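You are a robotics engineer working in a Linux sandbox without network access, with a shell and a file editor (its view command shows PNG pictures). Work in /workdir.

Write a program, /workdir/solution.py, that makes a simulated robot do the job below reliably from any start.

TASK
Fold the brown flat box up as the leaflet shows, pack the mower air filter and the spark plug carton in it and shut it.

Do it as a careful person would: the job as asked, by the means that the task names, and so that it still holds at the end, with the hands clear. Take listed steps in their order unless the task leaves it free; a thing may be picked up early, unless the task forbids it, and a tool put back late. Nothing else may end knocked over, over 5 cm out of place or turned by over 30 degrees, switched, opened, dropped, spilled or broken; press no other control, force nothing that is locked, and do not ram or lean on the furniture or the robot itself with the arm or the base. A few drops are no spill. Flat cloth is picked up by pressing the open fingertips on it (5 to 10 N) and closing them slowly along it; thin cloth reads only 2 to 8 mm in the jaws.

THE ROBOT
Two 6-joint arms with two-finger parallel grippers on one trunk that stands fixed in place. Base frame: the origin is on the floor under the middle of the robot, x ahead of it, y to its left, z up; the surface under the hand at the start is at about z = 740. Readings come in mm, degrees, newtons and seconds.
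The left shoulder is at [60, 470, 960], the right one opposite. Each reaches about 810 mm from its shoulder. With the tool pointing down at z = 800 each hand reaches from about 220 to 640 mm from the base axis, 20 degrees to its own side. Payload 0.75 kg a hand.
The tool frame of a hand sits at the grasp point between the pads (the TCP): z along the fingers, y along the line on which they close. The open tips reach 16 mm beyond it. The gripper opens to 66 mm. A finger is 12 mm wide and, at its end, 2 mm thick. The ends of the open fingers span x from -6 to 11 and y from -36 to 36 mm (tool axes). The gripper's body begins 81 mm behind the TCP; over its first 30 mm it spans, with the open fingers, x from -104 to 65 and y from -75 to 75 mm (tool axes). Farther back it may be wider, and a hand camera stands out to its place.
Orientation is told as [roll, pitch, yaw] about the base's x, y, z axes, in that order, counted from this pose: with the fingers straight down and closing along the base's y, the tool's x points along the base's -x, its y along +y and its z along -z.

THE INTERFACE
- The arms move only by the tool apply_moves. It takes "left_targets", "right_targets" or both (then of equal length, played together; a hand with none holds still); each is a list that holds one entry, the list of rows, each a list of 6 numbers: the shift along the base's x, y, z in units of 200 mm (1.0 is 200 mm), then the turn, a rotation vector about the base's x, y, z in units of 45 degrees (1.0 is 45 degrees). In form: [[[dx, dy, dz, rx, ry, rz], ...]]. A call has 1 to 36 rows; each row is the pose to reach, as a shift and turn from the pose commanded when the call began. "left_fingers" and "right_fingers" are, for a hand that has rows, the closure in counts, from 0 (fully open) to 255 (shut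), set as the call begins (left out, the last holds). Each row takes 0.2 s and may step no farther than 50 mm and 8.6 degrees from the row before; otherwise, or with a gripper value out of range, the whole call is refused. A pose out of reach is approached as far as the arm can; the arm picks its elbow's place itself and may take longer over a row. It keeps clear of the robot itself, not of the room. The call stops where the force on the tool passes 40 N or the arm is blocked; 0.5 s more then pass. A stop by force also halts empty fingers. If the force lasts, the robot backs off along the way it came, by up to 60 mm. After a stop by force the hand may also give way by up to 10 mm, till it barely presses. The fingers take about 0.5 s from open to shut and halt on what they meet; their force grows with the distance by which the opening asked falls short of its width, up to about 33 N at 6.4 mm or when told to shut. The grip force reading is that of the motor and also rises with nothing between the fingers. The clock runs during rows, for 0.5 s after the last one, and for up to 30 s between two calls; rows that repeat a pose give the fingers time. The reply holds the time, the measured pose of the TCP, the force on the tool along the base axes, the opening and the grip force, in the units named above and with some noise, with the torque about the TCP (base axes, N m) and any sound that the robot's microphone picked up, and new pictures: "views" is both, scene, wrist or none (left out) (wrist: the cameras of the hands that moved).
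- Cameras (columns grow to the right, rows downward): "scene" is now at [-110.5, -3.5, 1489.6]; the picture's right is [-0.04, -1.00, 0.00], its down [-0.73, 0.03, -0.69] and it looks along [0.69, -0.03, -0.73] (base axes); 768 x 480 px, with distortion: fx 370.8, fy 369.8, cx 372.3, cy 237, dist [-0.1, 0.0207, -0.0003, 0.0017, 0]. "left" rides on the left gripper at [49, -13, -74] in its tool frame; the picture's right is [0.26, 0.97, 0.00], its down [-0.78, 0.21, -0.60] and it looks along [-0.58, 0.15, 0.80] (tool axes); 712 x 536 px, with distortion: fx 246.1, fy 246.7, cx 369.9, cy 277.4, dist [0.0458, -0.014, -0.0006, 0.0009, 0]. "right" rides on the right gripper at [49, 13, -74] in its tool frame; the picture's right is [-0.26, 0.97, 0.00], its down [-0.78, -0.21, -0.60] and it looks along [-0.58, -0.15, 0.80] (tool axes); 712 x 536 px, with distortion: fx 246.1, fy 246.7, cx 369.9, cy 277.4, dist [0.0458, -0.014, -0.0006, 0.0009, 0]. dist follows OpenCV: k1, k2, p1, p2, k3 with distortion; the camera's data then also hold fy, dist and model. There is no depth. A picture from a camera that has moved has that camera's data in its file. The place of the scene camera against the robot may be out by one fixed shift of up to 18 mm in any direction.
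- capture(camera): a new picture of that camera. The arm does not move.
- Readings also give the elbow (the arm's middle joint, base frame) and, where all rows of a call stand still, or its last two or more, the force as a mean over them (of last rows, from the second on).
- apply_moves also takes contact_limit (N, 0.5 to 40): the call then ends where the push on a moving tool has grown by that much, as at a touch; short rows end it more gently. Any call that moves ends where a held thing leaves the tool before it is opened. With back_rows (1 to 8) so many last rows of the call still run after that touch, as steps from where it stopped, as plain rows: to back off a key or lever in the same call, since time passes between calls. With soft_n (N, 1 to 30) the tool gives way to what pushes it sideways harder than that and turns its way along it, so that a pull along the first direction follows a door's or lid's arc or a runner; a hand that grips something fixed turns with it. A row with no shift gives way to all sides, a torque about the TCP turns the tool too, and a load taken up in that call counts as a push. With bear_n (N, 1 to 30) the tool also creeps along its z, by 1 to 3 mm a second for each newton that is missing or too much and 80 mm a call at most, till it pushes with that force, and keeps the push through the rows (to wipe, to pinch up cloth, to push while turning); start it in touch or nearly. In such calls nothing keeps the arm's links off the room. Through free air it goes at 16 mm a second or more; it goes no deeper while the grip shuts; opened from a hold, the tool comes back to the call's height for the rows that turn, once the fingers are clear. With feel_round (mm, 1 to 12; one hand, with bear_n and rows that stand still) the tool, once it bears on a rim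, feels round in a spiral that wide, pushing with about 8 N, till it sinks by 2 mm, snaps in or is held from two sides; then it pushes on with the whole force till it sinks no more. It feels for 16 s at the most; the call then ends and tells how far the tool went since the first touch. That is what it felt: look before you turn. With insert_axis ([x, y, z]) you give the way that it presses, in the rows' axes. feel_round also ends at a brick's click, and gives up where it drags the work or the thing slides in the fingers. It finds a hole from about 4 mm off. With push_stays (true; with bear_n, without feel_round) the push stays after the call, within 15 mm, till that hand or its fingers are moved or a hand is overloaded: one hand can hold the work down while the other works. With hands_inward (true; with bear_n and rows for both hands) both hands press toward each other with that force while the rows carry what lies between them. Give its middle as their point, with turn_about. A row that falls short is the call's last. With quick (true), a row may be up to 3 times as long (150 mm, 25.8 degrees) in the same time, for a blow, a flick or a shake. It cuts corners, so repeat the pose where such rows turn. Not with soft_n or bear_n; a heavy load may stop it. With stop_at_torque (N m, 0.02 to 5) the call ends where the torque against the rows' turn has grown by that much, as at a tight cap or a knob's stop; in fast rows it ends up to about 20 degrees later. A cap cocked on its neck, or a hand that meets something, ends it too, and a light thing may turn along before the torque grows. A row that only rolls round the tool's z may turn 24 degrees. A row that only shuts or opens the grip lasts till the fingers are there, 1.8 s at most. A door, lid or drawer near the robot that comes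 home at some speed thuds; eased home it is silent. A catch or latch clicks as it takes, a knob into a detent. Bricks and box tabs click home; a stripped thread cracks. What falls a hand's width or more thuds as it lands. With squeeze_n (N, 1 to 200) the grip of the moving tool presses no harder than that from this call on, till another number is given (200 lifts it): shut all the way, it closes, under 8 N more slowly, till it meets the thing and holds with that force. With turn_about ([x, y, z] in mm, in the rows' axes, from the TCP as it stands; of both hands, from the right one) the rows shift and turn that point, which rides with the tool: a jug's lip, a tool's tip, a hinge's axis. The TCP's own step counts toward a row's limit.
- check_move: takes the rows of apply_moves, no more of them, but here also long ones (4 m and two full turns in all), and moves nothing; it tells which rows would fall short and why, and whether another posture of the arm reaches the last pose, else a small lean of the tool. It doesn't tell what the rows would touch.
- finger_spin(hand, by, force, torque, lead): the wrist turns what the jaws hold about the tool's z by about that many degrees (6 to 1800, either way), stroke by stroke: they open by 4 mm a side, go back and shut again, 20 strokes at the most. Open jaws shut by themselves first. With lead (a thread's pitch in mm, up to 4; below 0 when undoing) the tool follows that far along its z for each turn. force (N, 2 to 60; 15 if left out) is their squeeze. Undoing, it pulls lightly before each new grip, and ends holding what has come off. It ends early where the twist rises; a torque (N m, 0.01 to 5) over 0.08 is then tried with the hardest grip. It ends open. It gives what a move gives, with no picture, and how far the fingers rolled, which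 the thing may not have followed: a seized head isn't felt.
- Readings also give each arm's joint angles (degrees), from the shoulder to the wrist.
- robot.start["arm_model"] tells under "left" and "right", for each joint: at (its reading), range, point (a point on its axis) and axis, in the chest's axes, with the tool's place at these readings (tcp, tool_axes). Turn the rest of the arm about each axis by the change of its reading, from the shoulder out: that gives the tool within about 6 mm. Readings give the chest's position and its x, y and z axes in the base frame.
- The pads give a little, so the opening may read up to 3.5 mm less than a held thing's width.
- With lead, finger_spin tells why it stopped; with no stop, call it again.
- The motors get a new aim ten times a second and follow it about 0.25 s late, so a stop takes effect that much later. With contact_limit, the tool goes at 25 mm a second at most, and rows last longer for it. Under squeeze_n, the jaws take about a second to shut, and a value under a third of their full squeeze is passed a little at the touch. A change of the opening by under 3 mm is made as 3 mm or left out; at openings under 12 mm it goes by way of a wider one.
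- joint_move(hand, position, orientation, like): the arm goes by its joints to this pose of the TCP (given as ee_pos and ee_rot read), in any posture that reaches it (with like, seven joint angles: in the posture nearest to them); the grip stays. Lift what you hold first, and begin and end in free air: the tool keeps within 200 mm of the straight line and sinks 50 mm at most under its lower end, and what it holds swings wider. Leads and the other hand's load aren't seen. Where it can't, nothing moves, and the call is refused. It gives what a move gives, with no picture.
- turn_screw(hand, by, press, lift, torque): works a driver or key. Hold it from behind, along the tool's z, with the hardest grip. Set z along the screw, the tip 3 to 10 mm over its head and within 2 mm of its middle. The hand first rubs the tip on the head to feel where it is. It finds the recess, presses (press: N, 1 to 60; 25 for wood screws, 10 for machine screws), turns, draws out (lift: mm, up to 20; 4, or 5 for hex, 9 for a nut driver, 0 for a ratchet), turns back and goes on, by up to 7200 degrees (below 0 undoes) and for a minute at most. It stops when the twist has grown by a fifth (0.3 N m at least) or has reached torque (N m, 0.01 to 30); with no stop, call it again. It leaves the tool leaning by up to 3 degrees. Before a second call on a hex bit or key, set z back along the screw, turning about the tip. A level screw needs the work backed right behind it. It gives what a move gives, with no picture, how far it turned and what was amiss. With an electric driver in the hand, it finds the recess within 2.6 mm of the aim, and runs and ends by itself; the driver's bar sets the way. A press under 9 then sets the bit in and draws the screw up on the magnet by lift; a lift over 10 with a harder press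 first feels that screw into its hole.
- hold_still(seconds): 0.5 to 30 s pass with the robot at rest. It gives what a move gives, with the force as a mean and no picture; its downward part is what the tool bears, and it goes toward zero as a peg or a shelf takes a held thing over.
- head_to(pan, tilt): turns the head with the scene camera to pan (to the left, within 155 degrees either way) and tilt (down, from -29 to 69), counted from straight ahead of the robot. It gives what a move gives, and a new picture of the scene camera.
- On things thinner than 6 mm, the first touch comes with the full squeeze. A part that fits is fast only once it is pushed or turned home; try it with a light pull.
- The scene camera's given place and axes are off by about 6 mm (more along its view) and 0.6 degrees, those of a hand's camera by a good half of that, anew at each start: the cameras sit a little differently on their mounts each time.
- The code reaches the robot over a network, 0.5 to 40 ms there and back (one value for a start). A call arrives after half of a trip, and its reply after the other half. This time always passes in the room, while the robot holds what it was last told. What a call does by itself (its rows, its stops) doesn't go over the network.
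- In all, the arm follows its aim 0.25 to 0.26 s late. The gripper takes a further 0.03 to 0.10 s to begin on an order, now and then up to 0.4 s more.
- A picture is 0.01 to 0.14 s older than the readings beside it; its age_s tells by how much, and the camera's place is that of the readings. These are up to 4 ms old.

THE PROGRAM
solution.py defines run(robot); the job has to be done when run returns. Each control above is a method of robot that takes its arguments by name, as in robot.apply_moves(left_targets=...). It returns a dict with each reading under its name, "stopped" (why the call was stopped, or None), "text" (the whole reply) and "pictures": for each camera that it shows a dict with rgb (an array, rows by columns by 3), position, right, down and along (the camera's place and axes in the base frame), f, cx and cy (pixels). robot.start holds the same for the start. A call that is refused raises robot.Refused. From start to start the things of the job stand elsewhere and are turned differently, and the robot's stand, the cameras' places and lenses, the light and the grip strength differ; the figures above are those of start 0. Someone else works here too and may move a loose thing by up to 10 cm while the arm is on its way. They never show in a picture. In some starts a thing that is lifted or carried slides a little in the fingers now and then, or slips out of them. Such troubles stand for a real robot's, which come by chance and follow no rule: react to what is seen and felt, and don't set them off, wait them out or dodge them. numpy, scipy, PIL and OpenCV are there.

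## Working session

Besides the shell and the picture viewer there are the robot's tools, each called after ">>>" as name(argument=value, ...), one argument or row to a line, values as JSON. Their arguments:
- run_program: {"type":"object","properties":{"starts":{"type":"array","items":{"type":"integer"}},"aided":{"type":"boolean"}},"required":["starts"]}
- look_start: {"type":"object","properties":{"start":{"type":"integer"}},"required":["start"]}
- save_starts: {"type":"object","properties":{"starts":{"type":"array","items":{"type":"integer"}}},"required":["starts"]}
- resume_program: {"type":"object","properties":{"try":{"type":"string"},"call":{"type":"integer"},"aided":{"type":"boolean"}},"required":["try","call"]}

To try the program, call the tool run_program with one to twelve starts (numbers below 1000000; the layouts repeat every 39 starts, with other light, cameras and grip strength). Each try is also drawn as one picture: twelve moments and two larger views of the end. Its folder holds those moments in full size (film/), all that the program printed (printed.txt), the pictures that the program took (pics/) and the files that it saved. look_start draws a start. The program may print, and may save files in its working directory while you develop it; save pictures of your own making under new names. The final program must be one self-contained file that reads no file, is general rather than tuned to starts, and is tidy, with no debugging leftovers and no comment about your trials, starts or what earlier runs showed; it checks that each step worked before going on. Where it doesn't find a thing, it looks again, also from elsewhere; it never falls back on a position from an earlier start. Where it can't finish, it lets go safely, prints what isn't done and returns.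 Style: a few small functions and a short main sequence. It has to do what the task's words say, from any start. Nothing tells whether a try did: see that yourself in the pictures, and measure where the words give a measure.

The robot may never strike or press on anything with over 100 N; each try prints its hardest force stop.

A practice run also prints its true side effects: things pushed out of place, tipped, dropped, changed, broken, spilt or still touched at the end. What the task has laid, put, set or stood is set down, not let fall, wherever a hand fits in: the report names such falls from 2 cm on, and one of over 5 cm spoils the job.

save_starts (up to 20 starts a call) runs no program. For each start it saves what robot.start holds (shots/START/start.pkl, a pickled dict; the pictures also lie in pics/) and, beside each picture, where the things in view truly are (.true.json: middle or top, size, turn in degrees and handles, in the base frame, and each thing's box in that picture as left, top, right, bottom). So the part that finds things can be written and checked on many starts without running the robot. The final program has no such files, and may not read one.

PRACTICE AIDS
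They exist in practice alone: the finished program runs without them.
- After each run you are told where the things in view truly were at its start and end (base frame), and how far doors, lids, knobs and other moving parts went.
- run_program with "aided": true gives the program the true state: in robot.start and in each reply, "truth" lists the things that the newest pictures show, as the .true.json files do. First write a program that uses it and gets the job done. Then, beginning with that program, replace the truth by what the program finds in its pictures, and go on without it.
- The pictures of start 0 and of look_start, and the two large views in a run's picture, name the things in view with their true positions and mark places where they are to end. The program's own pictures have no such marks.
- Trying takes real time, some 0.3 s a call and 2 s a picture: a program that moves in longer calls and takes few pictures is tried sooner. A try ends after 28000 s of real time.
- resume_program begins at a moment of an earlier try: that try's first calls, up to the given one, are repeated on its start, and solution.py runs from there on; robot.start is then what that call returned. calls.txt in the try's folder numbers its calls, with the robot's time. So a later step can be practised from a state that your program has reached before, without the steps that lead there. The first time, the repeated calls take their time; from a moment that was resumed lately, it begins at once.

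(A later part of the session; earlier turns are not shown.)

```bash
cd /workdir; sed -n 860,1300p solution.py
```

```text
    """Fits the box to pictures, choosing among the given angles for some creases; says whether the result suits."""
    belief.scan(views, choices, 3.5, 7)
    belief.scan(views, {name: belief[name] + np.arange(-5, 6, 2.5) for name in choices}, 1.5, 4)
    belief.update(views, (4, 3, 3))
    return belief.suits(views)


def watch(rig, hand=None, choices=None):
    """Follows the box with the scene camera and a hand's camera. If it is not where it was, searches the table."""
    belief, choices = rig.belief, choices or {}
    known = belief.x.copy(), belief.cov.copy()
    for attempt in range(3):
        views = [rig.view(camera) for camera in ('scene', hand) if camera]
        for search in (False, True):
            belief.x, belief.cov = (part.copy() for part in known)
            if search:
                place = search_box(views[0], belief.camera(views[0]), belief.folds())
                belief.expect('box', belief['box'] if place is None else place, [8, 8, 3])
            if refit(belief, views, choices):
                return
        belief.x, belief.cov = (part.copy() for part in known)
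        if hand:
            rig.move(hand, between(rig.arms[hand].goal(), home(hand), 0.4 + 0.6 * attempt))
    raise Trouble('the box is not found again')


# ---------------------------------------------------------------- the filter and the carton

Item = namedtuple('Item', 'name size hues squeeze slot')
ITEMS = (Item('air filter', (110, 52, 20), (0, 39), 10, (22, 5)),
         Item('spark plug carton', (88, 22, 22), (44, 70), 8, (-38, 5)))
WAITING_PLACES = [on_table(x, -335, 90) for x in (485, 375, 295)]


def item_corners(item, place):
    length, width, height = item.size
    return apply(place, list(itertools.product((-length / 2, length / 2), (-width / 2, width / 2), (0, height))))


def item_patch(view, camera, item):
    """The pixels of the strongest patch of an item's colour on the table, and their base x, y; None if there is none.
    A patch goes on across glare."""
    hue, saturation, value = cv2.cvtColor(view.rgb, cv2.COLOR_RGB2HSV).transpose(2, 0, 1)
    in_hue = (hue >= item.hues[0]) & (hue <= item.hues[1])
    stronger_than_card = ((saturation * value > np.interp(hue, [20, 26, 40, 47], [65, 120, 120, 95]))
                          & (saturation > np.interp(hue, [48, 54], [0.53, 0.44])))
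    glare = (value > 248) & (saturation < 0.44) & (in_hue | (saturation < 0.03))
    pixels = np.argwhere(in_hue & stronger_than_card | glare)[:, ::-1]
    places = view.places(camera, pixels, TABLE + 15)
    near = ((places > [180, -440]) & (places < [750, 340])).all(1)
    pixels, places = pixels[near], places[near]
    strength = np.where(glare, 0, saturation ** 6)[pixels[:, 1], pixels[:, 0]]
    if np.count_nonzero(strength) < 15:
        return None
    cells, plan = ((places - [180, -440]) / 3).astype(int).T, np.zeros((191, 261), np.uint8)
    plan[tuple(cells)] = 1
    labels = cv2.connectedComponents(cv2.dilate(plan, np.ones((7, 7), np.uint8)))[1][tuple(cells)]
    chosen = (labels == np.bincount(labels, strength).argmax()) & (strength > 0)
    return pixels[chosen], places[chosen]


def fit_item(view, camera, item):
    """The pose at which an item's silhouette covers its colour and none of the table; None if it is not seen."""
    patch = item_patch(view, camera, item)
    if patch is None:
        return None
    coloured = cv2.fillConvexPoly(np.zeros(view.rgb.shape[:2], np.uint8), cv2.convexHull(patch[0].astype(np.int32)), 1)
    size = np.ptp(patch[0], axis=0).max()
    step, rim = max(1, size // 70), np.ones((size // 2 + 9,) * 2, np.uint8)
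    rows, columns = np.array(np.nonzero(cv2.dilate(coloured, rim)[::step, ::step])) * step
    rgb = view.rgb[rows, columns]
    blue = np.clip(warmth(rgb) / np.median([*warmth(rgb)[is_table(rgb)], -0.1]), 0, 1)  # glare is paler than the table
    evidence = np.where(coloured[rows, columns], 1.0, -0.05 * is_card(rgb) - is_table(rgb) * blue ** 3)

    def cover(place):
        corners = view.pixels(camera, item_corners(item, on_table(*place)))
        hull = cv2.convexHull(corners.astype(np.float32))[:, 0]
        outward = unit((np.roll(hull, -1, 0) - hull)[:, ::-1] * [1, -1])
        beyond = (np.c_[columns, rows] @ outward.T - (hull * outward).sum(1)).max(1)
        return np.clip(0.5 - beyond / (2 * step), 0, 1) @ evidence * step ** 2, cv2.contourArea(hull)

    middle, _, angle = cv2.minAreaRect(patch[1].astype(np.float32))
    fits = [minimize(lambda x: -cover(x)[0], start, method='Nelder-Mead',
                     options=dict(initial_simplex=start + np.eye(4, 3, -1) * 8, xatol=0.2, fatol=1))
            for start in np.array([[*middle, angle + extra] for extra in (0, 45, 90, 135)])]
    place = min(fits, key=lambda fit: fit.fun).x
    score, area = cover(place)
    return on_table(*place) if score > 0.15 * area else None


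def see_item(rig, camera, item):
    view = rig.view(camera)
    return fit_item(view, rig.belief.camera(view), item)


def find_item(rig, item):
    """An item's pose from the scene camera, or else from the right hand's camera at several places."""
    rig.park(*SIDE)
    for spot in (None, (300, -300, 30), (300, -120, 30), (400, -250, 0), (470, -120, 0)):
        if spot:
            rig.swing('right', pose(turn(Y, spot[2]) @ TOOL_DOWN, [*spot[:2], TABLE + 220]), fingers=66)
        place = see_item(rig, 'right' if spot else 'scene', item)
        if place is not None:
            return place
    raise Trouble(f'the {item.name} is not found')


def item_grips(rig, place, target):
    """The ways to take an item across its middle and set it down at the target, the easiest first.
    Each is a pair of tool poses; the hand leans along the item where that lengthens its reach."""
    grips = []
    for lean, end, flip in itertools.product((20, 10, 30), (1, -1), (1, -1)):
        grip = placed(tool_frame([sind(lean), 0, -cosd(lean)], flip * Y), PAD, [3, 0, 6])
        pair = place @ pose(turn(Z, 90 - 90 * end)) @ grip, target @ grip
        if rig.right.reaches(*pair, *(shifted(tool, Z * 90) for tool in pair)):
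            rolls = [rig.right.reading(tool)[5] for tool in pair]
            grips.append((abs(lean - 20) * 8 + np.abs(rolls).max() + np.ptp(rolls), pair))
    return [pair for _, pair in sorted(grips, key=lambda grip: grip[0])]


def drag_into_reach(rig, item, place):
    """Presses the shut fingers lightly on an item that lies too far off, or too near the trunk, to be gripped,
    and drags it."""
    top = apply(place, Z * item.size[2])

    def on_top(point):
        away = (point - shoulder('right')) * [1, 1, 0]
        lean = np.clip((np.linalg.norm(away) - 530) / 3.2, 15, 50)
        frame = tool_frame(unit(away) * sind(lean) - Z * cosd(lean), np.cross(Z, away))
        return placed(frame if top[0] > 330 else pose(turn(Y, 30) @ TOOL_DOWN), PAD, point)

    way = np.array([400, -230, top[2]]) - top
    rig.bear('right', on_top(top), PAD, 7, 0)
    rig.move('right', on_top(top + way * 130 / max(np.linalg.norm(way), 130)), speed=10, press=7)
    rig.lift_off('right', 90)


def pick(rig, item, place, target, choice):
    """Takes an item by the chosen one of its grips, after closer looks from above.
    Returns the tool's pose for setting it down, or None."""
    for _ in range(3):
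        grips = item_grips(rig, place, target)
        if not grips:
            return drag_into_reach(rig, item, place)
        below = [pair for pair in grips if np.less(gap(rig.right.goal(), shifted(pair[0], Z * 90)), (25, 20)).all()]
        if below:
            break
        rig.swing('right', shifted(grips[choice % len(grips)][0], Z * 90), fingers=min(item.size[1] + 22, 66))
        place = see_item(rig, 'right', item)
        if place is None:
            return None
    else:
        return None
    take, put = below[0]
    rig.move('right', shifted(take, Z * 28), settle=1.5)
    again = see_item(rig, 'right', item)
    unmoved = again is not None and (np.abs(apply(inv(place), again[:3, 3])[:2]) < [25, 6]).all()
    if unmoved and rig.move('right', take, speed=5, settle=2.0, contact_limit=20):
        rig.move('right', take, fingers=0, squeeze_n=item.squeeze, free=False)
        rig.wait(1)
        rig.right.carrying = abs(rig.right.opening - item.size[1] + 1) < 5
    return put if rig.right.carrying else None


def carry(rig, item, place, target, choice):
    """Carries an item to the target, as low as the way allows, and sets it down."""
    arm, put = rig.right, pick(rig, item, place, target, choice)
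    if put is not None:
        start, box = arm.goal(), rig.belief.box()
        into_box = gap(box, target)[0] < 90
        way = [shifted(tool, Z * (64 if into_box else 34)) for tool in (start, put)]
        if into_box and apply(inv(box), start[:3, 3])[1] < -175:
            way[:1] = [shifted(start, Z * 34), *(shifted(put, Z * height - box[:3, 1] * 190) for height in (34, 64))]
        if rig.move('right', way[0], speed=12, free=False) and rig.swing('right', *way[1:], speed=18, settle=2.0):
            rig.move('right', put, speed=10, free=False)
            rig.move('right', put, press=2)
    arm.carrying = False
    rig.move('right', arm.goal(), fingers=min(item.size[1] + 16, 66), free=False)
    rig.move('right', raised(arm.goal()), speed=18, free=False)


def bring(rig, item, choose_target, arrived):
    """Carries an item until it is seen to have arrived; every second attempt changes the grip, and so the view."""
    for attempt in itertools.count():
        place = find_item(rig, item)
        if arrived(item_corners(item, place)):
            return
        if attempt == 8:
            raise Trouble(f'the {item.name} cannot be moved')
        carry(rig, item, place, choose_target(), attempt // 2)


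def clear_space(rig):
    """Moves the things that lie where the box is to be folded to the side."""
    def aside(corners):
        return (corners[:, 1] < np.interp(corners[:, 0], [425, 440, 500, 560], [-265, -150, -90, -20])).all()

    for item, other in zip(ITEMS, ITEMS[::-1]):
        def free_place():
            taken = item_corners(other, find_item(rig, other))[:, :2]
            return max(WAITING_PLACES, key=lambda place: min(95, *np.linalg.norm(taken - place[:2, 3], axis=1)))

        bring(rig, item, free_place, aside)


def pack(rig):
    """Lays both things in the tray, side by side and clear of where the flap and the wings go in."""
    def packed(corners):
        watch(rig)
        return (np.abs(apply(inv(rig.belief.box()), corners)[:, :2] - [0, 7]) < [78, 69]).all()

    for item in ITEMS * 2:
        def slot():
            fetch_box(rig)
            return rig.belief.box() @ pose(turn(Z, 90), [*item.slot, CARD])

        bring(rig, item, slot, packed)


# ---------------------------------------------------------------- sliding the box and creasing its panels

def leaning(hand, lean):
    """The tool's turn in the box's frame with the jaws across the box and the hand leaning toward its own arm."""
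    return tool_frame([0, -SIDE[hand] * sind(lean), -cosd(lean)], SIDE[hand] * X)


def hold_down(rig, hand, point, lean, force):
    """Presses the shut fingers on a point of the box that lies flat on the table."""
    tool = rig.belief.box() @ placed(leaning(hand, lean), PAD, [*point, CARD])
    rig.bear(hand, tool, PAD, force, 0)
    rig.move(hand, tool, **bearing(force))


def face_grip(rig, name, point, pointing, flip):
    """The tool's pose for a grip on both faces of a panel; point and pointing are given in the flat box."""
    return rig.belief.panel(name) @ placed(tool_frame(pointing, flip * Z), PAD, [*point, CARD / 2])


def take_wall(rig, hand, tool):
    """Grips a standing panel by its faces; says whether there is card between the fingers."""
    rig.swing(hand, raised(tool), shifted(tool, -tool[:3, 2] * 30), fingers=26)
    rig.move(hand, tool, settle=1.5)
    rig.move(hand, tool, fingers=0, squeeze_n=25, free=False)
    return 0.5 < rig.arms[hand].opening < 6


def leave_wall(rig, hand):
    arm = rig.arms[hand]
    rig.move(hand, arm.goal(), fingers=24, free=False)
    away = shifted(arm.goal(), -arm.goal()[:3, 2] * 45)
    rig.move(hand, away, raised(away))


def drag_box(rig, target):
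    """Drags the flat box under the left fingertips. That does not turn it."""
    box = rig.belief.box()
    way = (target - box)[:3, 3]
    hold_down(rig, 'left', (np.clip(296 - apply(box, Y * 112)[0], 0, 50), 112), 15, 12)
    rig.move('left', shifted(rig.left.goal(), way), speed=10, **bearing(12))
    rig.belief.expect('box', rig.belief['box'] + way, [3, 3, 2])
    rig.lift_off('left')


def turn_box(rig):
    """Turns the flat box square: each hand in turn drags its end of the box round the other one's fingertips,
    a little too far, as the arms give."""
    box, yaw = rig.belief.box(), rig.belief['box'][2] - 7
    hold_down(rig, 'right', (np.clip(305 - apply(box, -Y * 160)[0], 0, 70), -160), 35, 12)
    hold_down(rig, 'left', (30, 112), 15, 12)
    for hand, pin, share in (('right', rig.left, 0.6), ('left', rig.right, 0.4)):
        motion = about(apply(pin.goal(), PAD), Z, -yaw * share)
        rig.move(hand, motion @ rig.arms[hand].goal(), speed=10, **bearing(12))
    rig.belief.expect('box', rig.belief['box'] * [1, 1, 0], [3, 3, 2])
    for hand in SIDE:
        rig.lift_off(hand)
    rig.move('left', raised(rig.left.goal(), OVERVIEW))
    rig.park('right')
    watch(rig, 'left')


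def far_wall_grip(rig):
    return face_grip(rig, 'side+', (121, 15), [-cosd(15), -sind(15), 0], -1)


def steer_box(rig, target):
    """Takes the box by its far side wall and slides it, square to the robot."""
    box, tool = rig.belief.box(), far_wall_grip(rig)
    if take_wall(rig, 'left', tool):
        rig.move('left', *[between(box, target, share) @ inv(box) @ tool for share in (0.25, 0.5, 0.75, 1)],
                 speed=12, settle=2.0)
        rig.belief.expect('box', [*target[:2, 3], 0], [3, 3, 2])
    leave_wall(rig, 'left')


def slide_box(rig, x, y):
    """Slides the box to a place. It is turned square as soon as it has a wall to be held by."""
    walled = rig.belief['side+'] > 55
    target = on_table(x, y, 0 if walled else rig.belief['box'][2])
    for attempt in itertools.count():
        distance, angle = gap(rig.belief.box(), target)
        if distance < (9 if walled else 18) + 2 * attempt and (angle < 3 + attempt or not walled):
            return
        if attempt == 5:
            raise Trouble('the box does not slide')
        (steer_box if walled else drag_box)(rig, target)
        rig.move('left', raised(rig.left.goal(), OVERVIEW))
        watch(rig, 'left')


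def strayed(rig, place):
    return np.greater(gap(rig.belief.box(), place), (35, 10)).any()


def packing_place(rig):
    return on_table(rig.right.nearest_x(0) + 97, 38, 0)


def fetch_box(rig):
    """Reaches over the raised lid and slides the box back, if it has strayed from where it is packed and shut."""
    if strayed(rig, packing_place(rig)):
        rig.swing('left', raised(far_wall_grip(rig), TABLE + 240))
        slide_box(rig, *packing_place(rig)[:2, 3])
        rig.move('left', raised(rig.left.goal(), TABLE + 240))
        rig.park('left')


def jaw_span(width, inset, lean, angle):
    """The opening at which leaning jaws, whose inner tip stands `inset` inside a crease, hold its panel at an angle."""
    reach = np.linspace(0, width, 50)
    x, z = inset + reach * cosd(angle) + CARD / 2 * sind(angle), reach * sind(angle) - CARD / 2 * (1 + cosd(angle))
    touched = z * cosd(lean) - x * sind(lean) > -2
    return (x * cosd(lean) + z * sind(lean))[touched].max(initial=0)


def pinch(rig, name, along, width, over, place, attempt):
    """Raises a panel toward the angle `over`: the left hand's inner fingertip holds the card down inside the crease,
    the outer finger bears on the panel's edge, and the hand leans over and shuts. As the hand opens, it draws the box
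    back toward its `place`. A low panel is lifted by friction alone, so later attempts use more force. The far side
    rises best if the jaws shut before the hand leans, the others if they shut while it leans; every fourth attempt
    does it the other way."""
    arm, angle = rig.left, max(rig.belief[name], 0)
    flat, low = angle < 5, angle < 18
    inset = min(60 - width, 12) if flat else min(0.92 * width, 57 - width * cosd(angle))
    lean, top = (-2.8, 18) if flat else (-1.0, np.interp(inset, [18, 34], [49, 35]))
    force, extra = 24 if flat or inset > 30 else 21, min(2 * attempt, 6) * low
    shut_first = low and (name == 'side+') != (attempt % 4 == 3)
    squeeze = (16 if flat and not shut_first else 13) + extra / 2
    crease, flip = rig.belief.box() @ crease_frame(name, along), np.sign(crease_frame(name)[:2, 0].sum())
    drift = np.clip(place[:3, 3] - rig.belief.box()[:3, 3], -25, 25)

    def standing(lean, opening):
        arm.contact = tip(opening, -flip)
        return crease @ placed(tool_frame([sind(lean), 0, -cosd(lean)], flip * X), arm.contact, [-inset - 2, 0, CARD / 2])

    span = jaw_span(width, inset, lean, angle)
    rig.bear('left', standing(lean, min(span + 9, 66)), arm.contact, force + extra, min(span + 9, 66))
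    rig.move('left', standing(lean, span), fingers=width + 1 if shut_first else span - 6, squeeze_n=squeeze, speed=3,
             **bearing(force + extra))
    last = jaw_span(width, inset, top, min(over, 124 if inset < 30 else 180)) - 2
    for step in range(9):
        before, upright = arm.opening, lean < top
        lean = min(lean + (21 if flat else 12.5), top)
        opening = max(before - 10, last, jaw_span(width, inset, lean, 85 + lean) if upright else 0)
        if shut_first and step == 0:
            opening = width + 1
        if not rig.move('left', standing(lean, (before + opening) / 2), fingers=opening,
                        squeeze_n=squeeze if upright else 20, speed=8, **bearing(force + extra * (step == 0))):
            force = max(force - 4, 15)
        elif low and (lean == top or arm.opening < opening):
            break
        elif lean == top and (arm.opening < last + 3 or (arm.opening > before - 2 and not upright)):
            break
    rig.wait(12 if arm.opening < 0.5 * width else 3)
    rig.move('left', standing(lean, arm.opening), **bearing(7))
    for share in (0.33, 0.67, 1.0)[0 if arm.opening < 35 else 2 if lean < 20 else 1:]:
        opening = arm.opening + (66 - arm.opening) * share
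        rig.move('left', shifted(standing(lean + (15 - lean) * share, opening), drift * share), fingers=opening,
                 speed=10, **bearing(7))
    rig.belief.expect('box', rig.belief['box'] + drift - crease[:3, 0] * 10, [3, 3, 1])
    rig.lift_off('left', 20)
    upright = shifted(standing(0, 66), drift)
    rig.move('left', raised(upright), raised(shifted(upright, crease[:3, 0] * (inset - 95)), OVERVIEW))


def crease_up(rig, name, along, width, wanted, short=4):
    """Pinches a panel up, again and again, until it rests at `wanted` degrees or a little `short` of that.
    The card springs back to 0.6 of the angle that it was held at."""
    place, over = rig.belief.box(), wanted / 0.6
    for attempt in itertools.count():
        angle = rig.belief[name]
        if angle >= wanted - short - attempt // 6:
            return
        if attempt == 20:
            raise Trouble(f'the {name} does not stay up')
        if strayed(rig, place):
            slide_box(rig, *place[:2, 3])
        pinch(rig, name, along, width, over, place, attempt)
        watch(rig, 'left', {name: np.arange(0, 116, 5)})
        over += 5 * (angle > 0.7 * wanted)


def fold_ear(rig, name):
    """Takes an ear from above and swings it far into the tray, so that it springs back to a right angle; a front
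    ear to a little less, so that it will lie close against the front wall."""
    s, start = (1 if name[-1] == '+' else -1), rig.belief[name]
    end, over = (1, 160) if name.startswith('back') else (-1, 147)
    crease = rig.belief.panel('side' + name[-1]) @ crease_frame(name)

    def arc(tool, first, last):
        angles = np.linspace(first, last, int(abs(last - first) / 10) + 2)
        return [about(crease[:3, 3], -crease[:3, 1], angle - start) @ tool for angle in angles]

    grips = [face_grip(rig, name, (s * 121, end * 110), -s * X, flip) for flip in (1, -1)]
    tool = min(grips, key=lambda tool: abs(inverse('left', arc(tool, start, over / 2)[-1])[5]))
    if take_wall(rig, 'left', tool):
        rig.move('left', *arc(tool, start, over), speed=10, free=False)
        rig.wait(15)
        rig.move('left', *arc(tool, over, 0.56 * over), speed=10, free=False)
        rig.belief.expect(name, 0.56 * over, 4)
    leave_wall(rig, 'left')
    watch(rig, 'left', {name: np.arange(-15, 116, 5)})


def fold_sides(rig):
    """The box is first brought into reach, but not toward the leaflet behind it. It is turned if the pinching hand
    would have to lean along its own forearm. The sides must stand nearly upright, or the front wall would wedge in
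    between them."""
    for _ in range(3):
        x = rig.belief['box'][0]
        depth = apply(rig.belief.box(), EDGE_POINT)[:, 0].max() - x
        slide_box(rig, max(486 - depth, min(x, 345)), 200)
        if rig.belief['box'][2] > -10:
            break
        turn_box(rig)
    crease_up(rig, 'side+', 0, 49.2, 85, short=2)
    slide_box(rig, rig.left.nearest_x(200) + 118, 200)
    crease_up(rig, 'side-', 0, 49.2, 85, short=2)


def fold_ears(rig):
    slide_box(rig, rig.left.nearest_x(200) + 93, 200)
```

```bash
cd /workdir; sed -n 1300,1622p solution.py
```

```text
    slide_box(rig, rig.left.nearest_x(200) + 93, 200)
    for side, x in (('+', -50), ('-', 70)):
        hold_down(rig, 'right', (x, -168), 35, 10)
        for name in ('front ear' + side, 'back ear' + side) * 3:
            if rig.belief[name] < 66:
                fold_ear(rig, name)
        rig.lift_off('right')
    rig.park('right')
    if min(rig.belief[name] for name in CREASES if 'ear' in name) < 66:
        raise Trouble('an ear does not stay in')


def crease_lid(rig):
    """Raises the wings past a right angle, so that they will clear the sides, and the flap less far, so that it will
    wedge behind the front wall."""
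    slide_box(rig, 330, 0)
    crease_up(rig, 'wing+', 221, 41.3, 94)
    slide_box(rig, rig.left.nearest_x(290) + 114, 70)
    crease_up(rig, 'wing-', 221, 41.3, 94)
    crease_up(rig, 'flap', 0, 40.8, 63)


# ---------------------------------------------------------------- rolling the front wall over the ears

def from_front(rig, point, local=PAD, lean=45.0):
    """The right tool's pose, leaning out over the front wall, with one of its points at a point of the box's frame."""
    return rig.belief.box() @ placed(tool_frame([0, sind(lean), -cosd(lean)], Y), local, point)


def spanning(rig, upper, lower):
    """The right tool's pose and opening that put its fingertips on two points of the box's frame."""
    _, across, up = upper - lower
    lean = max(np.degrees(np.arctan2(up, across)), 0)
    opening = across / cosd(lean)
    rig.right.contact = tip(opening, 1)
    return from_front(rig, upper, PAD + Y * opening / 2, lean), opening


def on_inner_wall(front, roll, inset):
    """A point on the inner wall's outer face, `inset` from its edge, at these angles of the front wall and of the
    two creases above it together."""
    rim = np.clip(roll - 13, roll / 2, 93)
    return on_card('inner', -184.7 + inset, front=front, rim=rim, inner=roll - rim)


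def watch_front(rig, choices=None):
    rig.swing('right', from_front(rig, [0, -170, 150], lean=20))
    watch(rig, 'right', choices)


def raise_front(rig):
    """The left hand tips the box up by its far wall, so that the right hand's lower finger gets under the inner
    wall's edge. With the box pressed down again, that finger lifts the front wall."""
    def at(angle, radius=88.0):
        return from_front(rig, [60, -81.5 - radius * cosd(angle), 3 + radius * sind(angle)], PAD - Y * 12, 50)

    grip, rig.left.contact = far_wall_grip(rig), PAD
    if take_wall(rig, 'left', grip):
        rig.swing('right', raised(at(2, 125)), at(2, 125), fingers=24, settle=1.5)
        rig.move('left', shifted(grip, Z * 28), speed=8, free=False)
        rig.move('right', at(3), speed=6, free=False)
        rig.move('left', grip, speed=8, press=18)
        rig.move('right', *map(at, range(10, 95, 12)), speed=8, free=False)
        rig.wait(10)
        rig.move('right', at(75), at(55), at(45, 130), speed=15, free=False)
        rig.move('left', grip, free=False)
    leave_wall(rig, 'left')
    watch_front(rig, {'front': np.arange(0, 71, 5)})


def straddle(rig, front, roll, inset, press=0.0):
    """Backs the front wall with the right hand's lower finger while the upper one bears on the inner wall.
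    Returns how far the hand stays above that pose."""
    tool, opening = spanning(rig, on_inner_wall(front, roll, inset), on_card('front', -115, front=front) - Y)
    rig.move('right', tool, fingers=opening, squeeze_n=200, speed=7, free=False, press=press)
    return (rig.right.tool() - tool)[2, 3]


def push_over(rig, wide=53.0):
    """Pushes the front wall upright and the inner wall over the ears. The first push creases the rim, but drives the
    ears in; they are let spring back against the front wall before the inner wall is pressed past them."""
    def at(point, lean=55):
        return from_front(rig, point, PAD + Y * wide / 2, lean)

    rig.move('right', at([0, -185, 110]), at([0, -185, 50]), fingers=wide, speed=18, settle=2.0)
    rig.move('right', *[at(on_inner_wall(front, 40, 17), 52 + front / 7) for front in (25, 40, 55, 70, 86)],
             speed=8, free=False)
    for roll, press in ((60, 6), (85, 10)):
        straddle(rig, 86, roll, 17, press)
    for front in (88, 85, 90, 87):
        for angle in (76, front):
            straddle(rig, angle, 46, 12)
        for roll, inset, press in ((78, 26, 10), (100, 38, 24), (104, 16, 12), (125, 12, 12)):
            above = straddle(rig, front, roll, inset, press)
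            if press > 20:
                rig.wait(6)
        if above < 8:
            break
        straddle(rig, front - 5, 90, 15, 5)
    rig.lift_off('left')
    rig.move('left', raised(rig.left.goal()))
    rig.park('left')
    for roll in (138, 152):
        if straddle(rig, 90, roll, 5, 3) > 4:
            straddle(rig, 90, roll, 5, 10)


def seat_inner_wall(rig):
    """Squeezes the roll, rocks it until the tabs have slid along the bottom, and presses it down.
    Says whether the inner wall came to lie against the ears."""
    arm, box = rig.right, rig.belief.box()
    arm.contact, middle = PAD, [0, -78, 15]
    rig.move('right', from_front(rig, middle, lean=0), fingers=0, speed=6, press=3)
    for lean in (8, -3) * 6:
        if arm.opening < 9.5:
            break
        rig.move('right', from_front(rig, middle, lean=lean), speed=6, press=4)
    rig.move('right', from_front(rig, middle, lean=0), speed=6, press=4)
    rig.move('right', arm.goal(), **bearing(25))
    rig.wait(2)
    rolled = arm.opening < 11
    rig.move('right', arm.goal(), free=False)
    arm.restart()
    rig.move('right', arm.goal(), fingers=40, free=False)
    rig.belief.expect('box', rig.belief['box'] + Y * (apply(inv(box) @ arm.tool(), PAD) - middle), [3, 3, 1])
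    rig.lift_off('right', 100)
    return rolled


def press_rim(rig, x=0.0):
    """Presses on the rolled wall with the flank of the shut fingers; their tips would dig into the card."""
    rig.bear('right', from_front(rig, [x, -66, 51], lean=50), PAD, 22, 0)


def roll_front(rig):
    """Raises the front wall and rolls it over the ears, until both tabs have clicked into their slots."""
    rig.clicks = 0
    for _ in range(8):
        slide_box(rig, 310, 95)
        if rig.belief['front'] < 35:
            raise_front(rig)
            continue
        hold_down(rig, 'left', (0, 35), 45, 20)
        watch_front(rig)
        push_over(rig)
        rolled = seat_inner_wall(rig)
        for name, angle in (('front', 89), ('rim', 82), ('inner', 97), ('front ear+', 90), ('front ear-', 90)):
            rig.belief.expect(name, angle, 1.5)
        for x in (0, 45, -30) if rolled else ():
            watch_front(rig, {name: (84, 89) for name in ('side+', 'side-')})
            if rig.clicks >= 2:
                return rig.park('right')
            press_rim(rig, x)
            rig.lift_off('right')
        watch_front(rig, {'front': (45, 55, 70, 89), 'rim': (30, 55, 80), 'inner': (10, 45, 99)})
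        rig.park('right')
    raise Trouble("the inner wall's tabs do not click home")


# ---------------------------------------------------------------- raising and shutting the lid

def from_behind(rig, point, local=PAD):
    """The left tool's pose, leaning out over the lid, with one of its points at a point of the box's frame."""
    return rig.belief.box() @ placed(tool_frame([0, -sind(45), -cosd(45)], Y), local, point)


def lid_pusher(rig, back, lid=0.0, inset=34.0):
    """The left tool's pose that bears on the lid's outer face, `inset` from the lid's end."""
    return from_behind(rig, on_card('lid', 283.5 - inset, back=back, lid=lid), PAD - Y)


def push_upright(rig):
    """The left fingers go under the lid and push the back wall upright; says whether nothing was in the way.
    A lid that is already bent is pushed near its crease, or its wings would catch on the ears."""
    below, lid = rig.belief['back'] - 15, rig.belief['lid']
    way = [lid_pusher(rig, back, lid, 34 if lid < 25 else 122) for back in np.linspace(below, 91, 9)]
    behind = shifted(way[0], rig.belief.box()[:3, 1] * 55)
    rig.move('left', raised(rig.left.goal(), OVERVIEW), raised(behind, OVERVIEW), behind, fingers=6, settle=2)
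    rig.move('left', way[0], fingers=0)
    return rig.move('left', *way, lid_pusher(rig, 91, max(lid, 0) + 12), speed=14, free=False)


def lift_lid(rig):
    """While the right hand holds the tray, the left takes the flap and pulls lid and back wall up together. That
    makes the back wall's crease the softer one, and the lid can then be pushed upright."""
    box = rig.belief.box()

    def lifted(back, pull):
        frames = panel_frames({'back': back, 'flap': rig.belief['flap']})
        grip = placed(tool_frame(-Y, -Z), PAD, [0, 299, CARD / 2])
        return shifted(box @ frames['flap'] @ grip, (box @ frames['lid'])[:3, 1] * pull)

    if take_wall(rig, 'right', face_grip(rig, 'side-', (-121, -25), [cosd(35), sind(35), 0], -1)):
        held = take_wall(rig, 'left', lifted(rig.belief['back'], 0))
        if held:
            rig.move('left', *[lifted(back, 2) for back in np.linspace(rig.belief['back'], 68, 7)], speed=14, free=False)
            rig.move('left', *[lifted(back, 0) for back in np.linspace(68, 22, 4)], speed=18, free=False)
            rig.belief.expect('back', 22, 3)
        leave_wall(rig, 'left')
        if held:
            push_upright(rig)
            rig.wait(4)
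            rig.move('left', *[lid_pusher(rig, back) for back in (75, 60, 45, 30)],
                     shifted(lid_pusher(rig, 30), box[:3, 1] * 55), speed=20, free=False)
            rig.move('left', raised(rig.left.goal(), TABLE + 240))
    leave_wall(rig, 'right')
    rig.park('left')
    rig.belief.expect('lid', 0, 3)
    watch(rig, 'right', {'back': np.arange(0, 70, 3)})
    rig.park('right')


def raise_lid(rig):
    slide_box(rig, *packing_place(rig)[:2, 3])
    for _ in range(3):
        lift_lid(rig)
        if rig.belief['back'] > 28:
            return
    raise Trouble('the lid does not stay up')


def tip_lid(rig):
    """While the right hand presses on the front wall, the left tips the lid over the tray and keeps it there.
    Says whether that worked."""
    angles = np.linspace(max(rig.belief['lid'] + 12, 20), max(rig.belief['lid'] + 12, 58), 5)
    press_rim(rig)
    tipped = (push_upright(rig)
              and rig.move('left', *[lid_pusher(rig, 90, lid, 45) for lid in angles], speed=14, free=False)
              and gap(rig.left.tool(), rig.left.goal())[0] < 12)
    if not tipped:
        rig.move('left', shifted(rig.left.goal(), rig.belief.box()[:3, 1] * 200), speed=14, free=False)
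    rig.move('right', rig.right.goal(), free=False)
    rig.move('right', from_front(rig, [0, -76, 68], lean=50), from_front(rig, [0, -140, 90], lean=50),
             from_front(rig, [0, -165, 140]), speed=14, free=False)
    if tipped:
        rig.belief.expect('box', rig.belief['box'] - [0, 5, 0], [3, 6, 1])
        for name, angle in (('back', 90), ('lid', angles[-1]), ('rim', 89), ('inner', 90)):
            rig.belief.expect(name, angle, 1.5)
        watch(rig, 'right', {'lid': angles[-1] + np.arange(-12, 10, 3), 'flap': np.arange(42, 85, 8)})
    return tipped


def tuck_flap(rig):
    """The right hand takes the lid over by its flap, and the left backs the tray. With one fingertip on the lid and
    one on the flap, the right hand bends the flap under, drives it down behind the front wall and presses the lid."""
    left, right, box = rig.left, rig.right, rig.belief.box()
    lid, flap = rig.belief['lid'], rig.belief['flap']

    def off(tool, y, z):
        return shifted(tool, box[:3, :3] @ [0, y, z])

    def on_lid(lid):
        return on_card('lid', 261.5, back=88, lid=lid)

    def on_flap(lid, flap):
        return on_card('flap', 305.5, back=88, lid=lid, flap=flap)

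    touch = [from_front(rig, point, PAD - Y * 21) for point in (on_flap(lid, flap), on_flap(max(63, lid + 3), flap + 3))]
    backstop = from_behind(rig, [0, 86, 34])
    rig.move('right', off(touch[0], -38, 31), off(touch[0], -8, 16), fingers=42, squeeze_n=200, settle=1.5)
    rig.move('right', *touch, speed=5, free=False)
    rig.move('left', off(left.goal(), 25, 25), off(backstop, 25, 50), off(backstop, 12, 0), settle=1.5)
    rig.move('left', backstop, speed=4, free=False)
    extra = np.zeros(3)
    for lid, flap in ((65, 92), (66, 110), (67, 114), (71, 115), (75, 115), (79, 113), (83, 106)):
        tool, opening = spanning(rig, on_lid(lid), on_flap(lid, flap))
        rig.move('right', shifted(tool, extra), fingers=opening - 1, speed=5, free=False)
        yielded = box[:3, 1] * ((left.tool() - backstop)[:3, 3] @ box[:3, 1])
        extra += 0.7 * ((tool - right.tool())[:3, 3] + yielded)
    rig.move('right', shifted(from_front(rig, on_lid(83), right.contact, 16), Z * extra + yielded), speed=6, free=False)
    right.contact = tip(66, 1)
    rig.move('right', shifted(from_front(rig, on_lid(84), right.contact, 16), Z * extra + yielded), fingers=66,
             speed=6, free=False)
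    rig.move('right', *[from_front(rig, on_lid(lid), right.contact, 16) for lid in (88, 92)], speed=6, press=7)
    rig.move('left', off(left.goal(), 40, 50), off(left.goal(), 120, 140), free=False)
    rig.move('right', off(right.goal(), 0, 45), off(right.goal(), -100, 100), speed=10, free=False)


def shut_lid(rig):
    fetch_box(rig)
    for _ in range(4):
        watch_front(rig, {name: rig.belief[name] + np.arange(-9, 10, 3) for name in ('back', 'lid')})
        if tip_lid(rig):
            tuck_flap(rig)
        rig.park(*SIDE)
        rig.wait(5)
        for name, angle in (('back', 88), ('lid', 93), ('flap', 86)):
            rig.belief.expect(name, angle, 2)
        watch(rig, choices={'back': np.arange(40, 92, 8), 'lid': np.arange(5, 95, 8)})
        if rig.belief['back'] + rig.belief['lid'] > 174:
            return
        rig.belief.expect('flap', 58, 5)
    raise Trouble('the lid does not stay shut')


# ---------------------------------------------------------------- the job

STEPS = (survey, clear_space, fold_sides, fold_ears, roll_front, crease_lid, raise_lid, pack, shut_lid)


def let_go(rig):
    """Sets down what is carried, opens both hands and takes them clear."""
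    for hand, arm in rig.arms.items():
        try:
            arm.restart()
            if arm.carrying:
                rig.move(hand, shifted(arm.goal(), Z * (TABLE + 9 - apply(arm.goal(), PAD)[2])), speed=8, contact_limit=8)
            rig.move(hand, arm.goal(), fingers=50, free=False)
            rig.move(hand, raised(arm.goal(), OVERVIEW), speed=14, free=False)
            rig.park(hand)
        except Exception as trouble:
            print(f'The {hand} hand may not be clear: {trouble}.')


def run(robot):
    rig = Rig(robot)
    for count, step in enumerate(STEPS):
        try:
            step(rig)
        except Exception as trouble:
            print(f'Stopped: {trouble}. Not done:', ', '.join(left.__name__.replace('_', ' ') for left in STEPS[count:]))
            return let_go(rig)
    print('The box is folded, packed and shut.')
```

View /workdir/runs/079_start253/film.png

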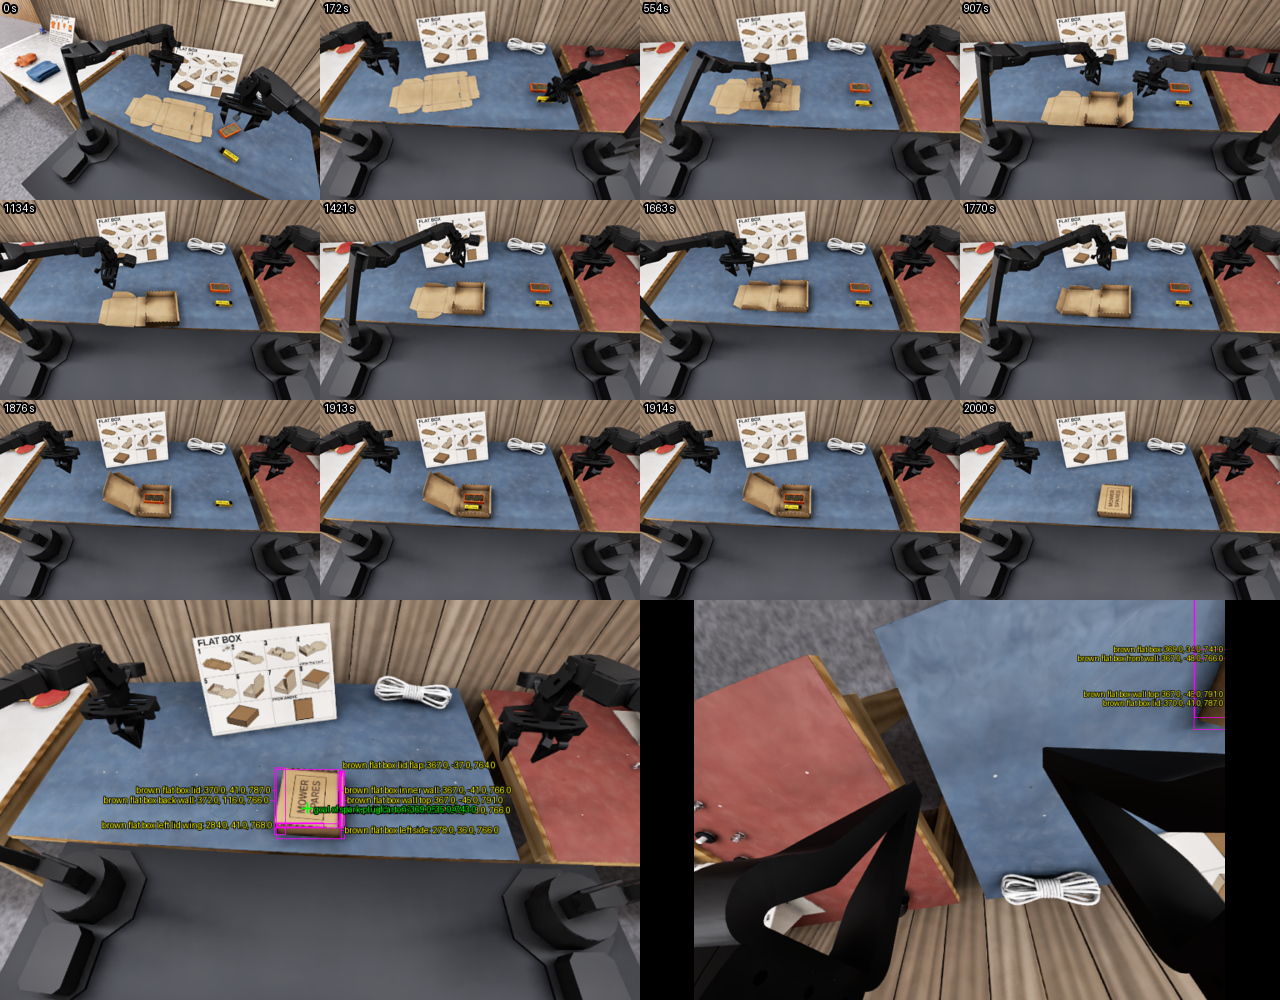

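```bash
cd /workdir; cat tmp/s6.py | head -40; for s in 253 250 265; do echo == $s; ls runs/079_start$s/pics | grep -c png; grep -v "apply_moves\|capture" runs/079_start$s/calls.txt | awk '{printf "%s:%s:%s ", $1,$2,substr($4,1,4)}'; echo; done; ls runs/079_start253/pics | head -8; cat runs/079_start253/pics/$(ls runs/079_start253/pics | grep json | head -1) | head -30
```

```text
import sys,glob,re
# per panel: the angle after each pinch (truth), S = force stop
for run in sys.argv[1:]:
  for f in sorted(glob.glob(f'/workdir/runs/{run}*/log.txt')):
    L=open(f).read().splitlines();res={};cur=None;tr={}
    for l in L:
        for k,v in re.findall(r'((?:side|wing)[+-]|flap)=(-?[\d.]+)',l.split('TRUE')[-1] if l.startswith('LOOK') else l): tr[k]=float(v)
        m=re.match(r'STATE before pinch (\S+)',l)
        if m: cur=m[1];st=''
        elif cur and l.startswith('STOP') and 'force' in l: st+='S'
        elif cur and l.startswith('LOOK'):
            m=re.search(re.escape(cur)+r'=(-?\d+)',l)
            res.setdefault(cur,[]).append(f"{m[1]}{st}");cur=None
    print(f.split('/')[3],' | '.join(k+' '+' '.join(v if len(v)<9 else v[:4]+['..%d..'%len(v)]+v[-3:]) for k,v in res.items()))
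== 253
151
3:8.1:head 65:128.6:hold 87:162.6:hold 124:232.3:hold 141:261.5:hold 161:306.1:hold 180:338.1:hold 200:370.8:hold 221:414.0:hold 246:454.8:hold 262:482.3:hold 279:512.3:hold 297:553.7:hold 315:585.9:hold 334:617.1:hold 371:696.4:hold 381:736.4:hold 399:787.9:hold 409:828.0:hold 438:896.3:hold 463:946.4:hold 477:974.4:hold 504:1022.9:hold 519:1049.6:hold 538:1081.7:hold 557:1123.6:hold 577:1165.0:hold 596:1204.9:hold 616:1245.2:hold 640:1289.6:hold 661:1332.0:hold 695:1392.2:hold 720:1436.8:hold 734:1461.2:hold 751:1490.7:hold 771:1534.3:hold 790:1575.0:hold 805:1604.3:hold 818:1628.6:hold 833:1654.5:hold 850:1684.4:hold 868:1714.7:hold 884:1743.0:hold 923:1821.3:hold 941:1855.1:hold 962:1892.1:hold 1011:1999.5:hold 
== 250
141
3:7.7:head 39:77.0:hold 76:142.4:hold 93:171.4:hold 110:210.8:hold 129:242.3:hold 151:275.8:hold 170:306.3:hold 196:348.0:hold 213:375.3:hold 230:406.0:hold 247:445.5:hold 266:477.5:hold 285:509.0:hold 319:585.1:hold 329:626.0:hold 346:676.2:hold 356:716.6:hold 384:783.1:hold 408:832.7:hold 428:870.9:hold 451:916.6:hold 464:940.2:hold 480:968.9:hold 501:1005.1:hold 521:1047.3:hold 540:1086.8:hold 568:1140.1:hold 595:1185.3:hold 609:1210.0:hold 626:1240.2:hold 644:1279.9:hold 663:1320.3:hold 678:1350.0:hold 691:1373.6:hold 707:1403.3:hold 727:1435.6:hold 743:1463.9:hold 779:1538.6:hold 809:1595.7:hold 828:1628.6:hold 841:1650.8:hold 890:1757.0:hold 
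== 265
121
3:8.1:head 38:80.4:hold 75:146.5:hold 94:177.7:hold 114:221.3:hold 133:253.2:hold 152:284.5:hold 179:326.9:hold 197:357.0:hold 216:399.9:hold 234:430.6:hold 253:462.5:hold 285:535.9:hold 295:576.6:hold 315:630.1:hold 325:670.6:hold 354:737.5:hold 378:785.9:hold 393:815.1:hold 417:861.2:hold 433:889.0:hold 455:924.5:hold 474:965.2:hold 493:1005.3:hold 520:1049.3:hold 536:1077.0:hold 557:1110.0:hold 576:1141.9:hold 595:1182.2:hold 610:1211.5:hold 626:1239.8:hold 643:1269.8:hold 676:1341.7:hold 695:1376.4:hold 717:1414.4:hold 766:1522.1:hold 
000_left.json
000_left.png
000_right.json
000_right.png
000_scene.json
000_scene.png
004_scene.json
004_scene.png
{"position": [363.5, 285.2, 1119.4], "right": [-0.2542, 0.9672, 0.006], "down": [0.7819, 0.2019, 0.5898], "along": [0.5691, 0.1545, -0.8076], "f": 246.1, "cx": 369.9, "cy": 277.4, "fy": 246.7, "dist": [0.0458, -0.014, -0.0006, 0.0009, 0], "model": "radial", "age_s": 0.054}
```

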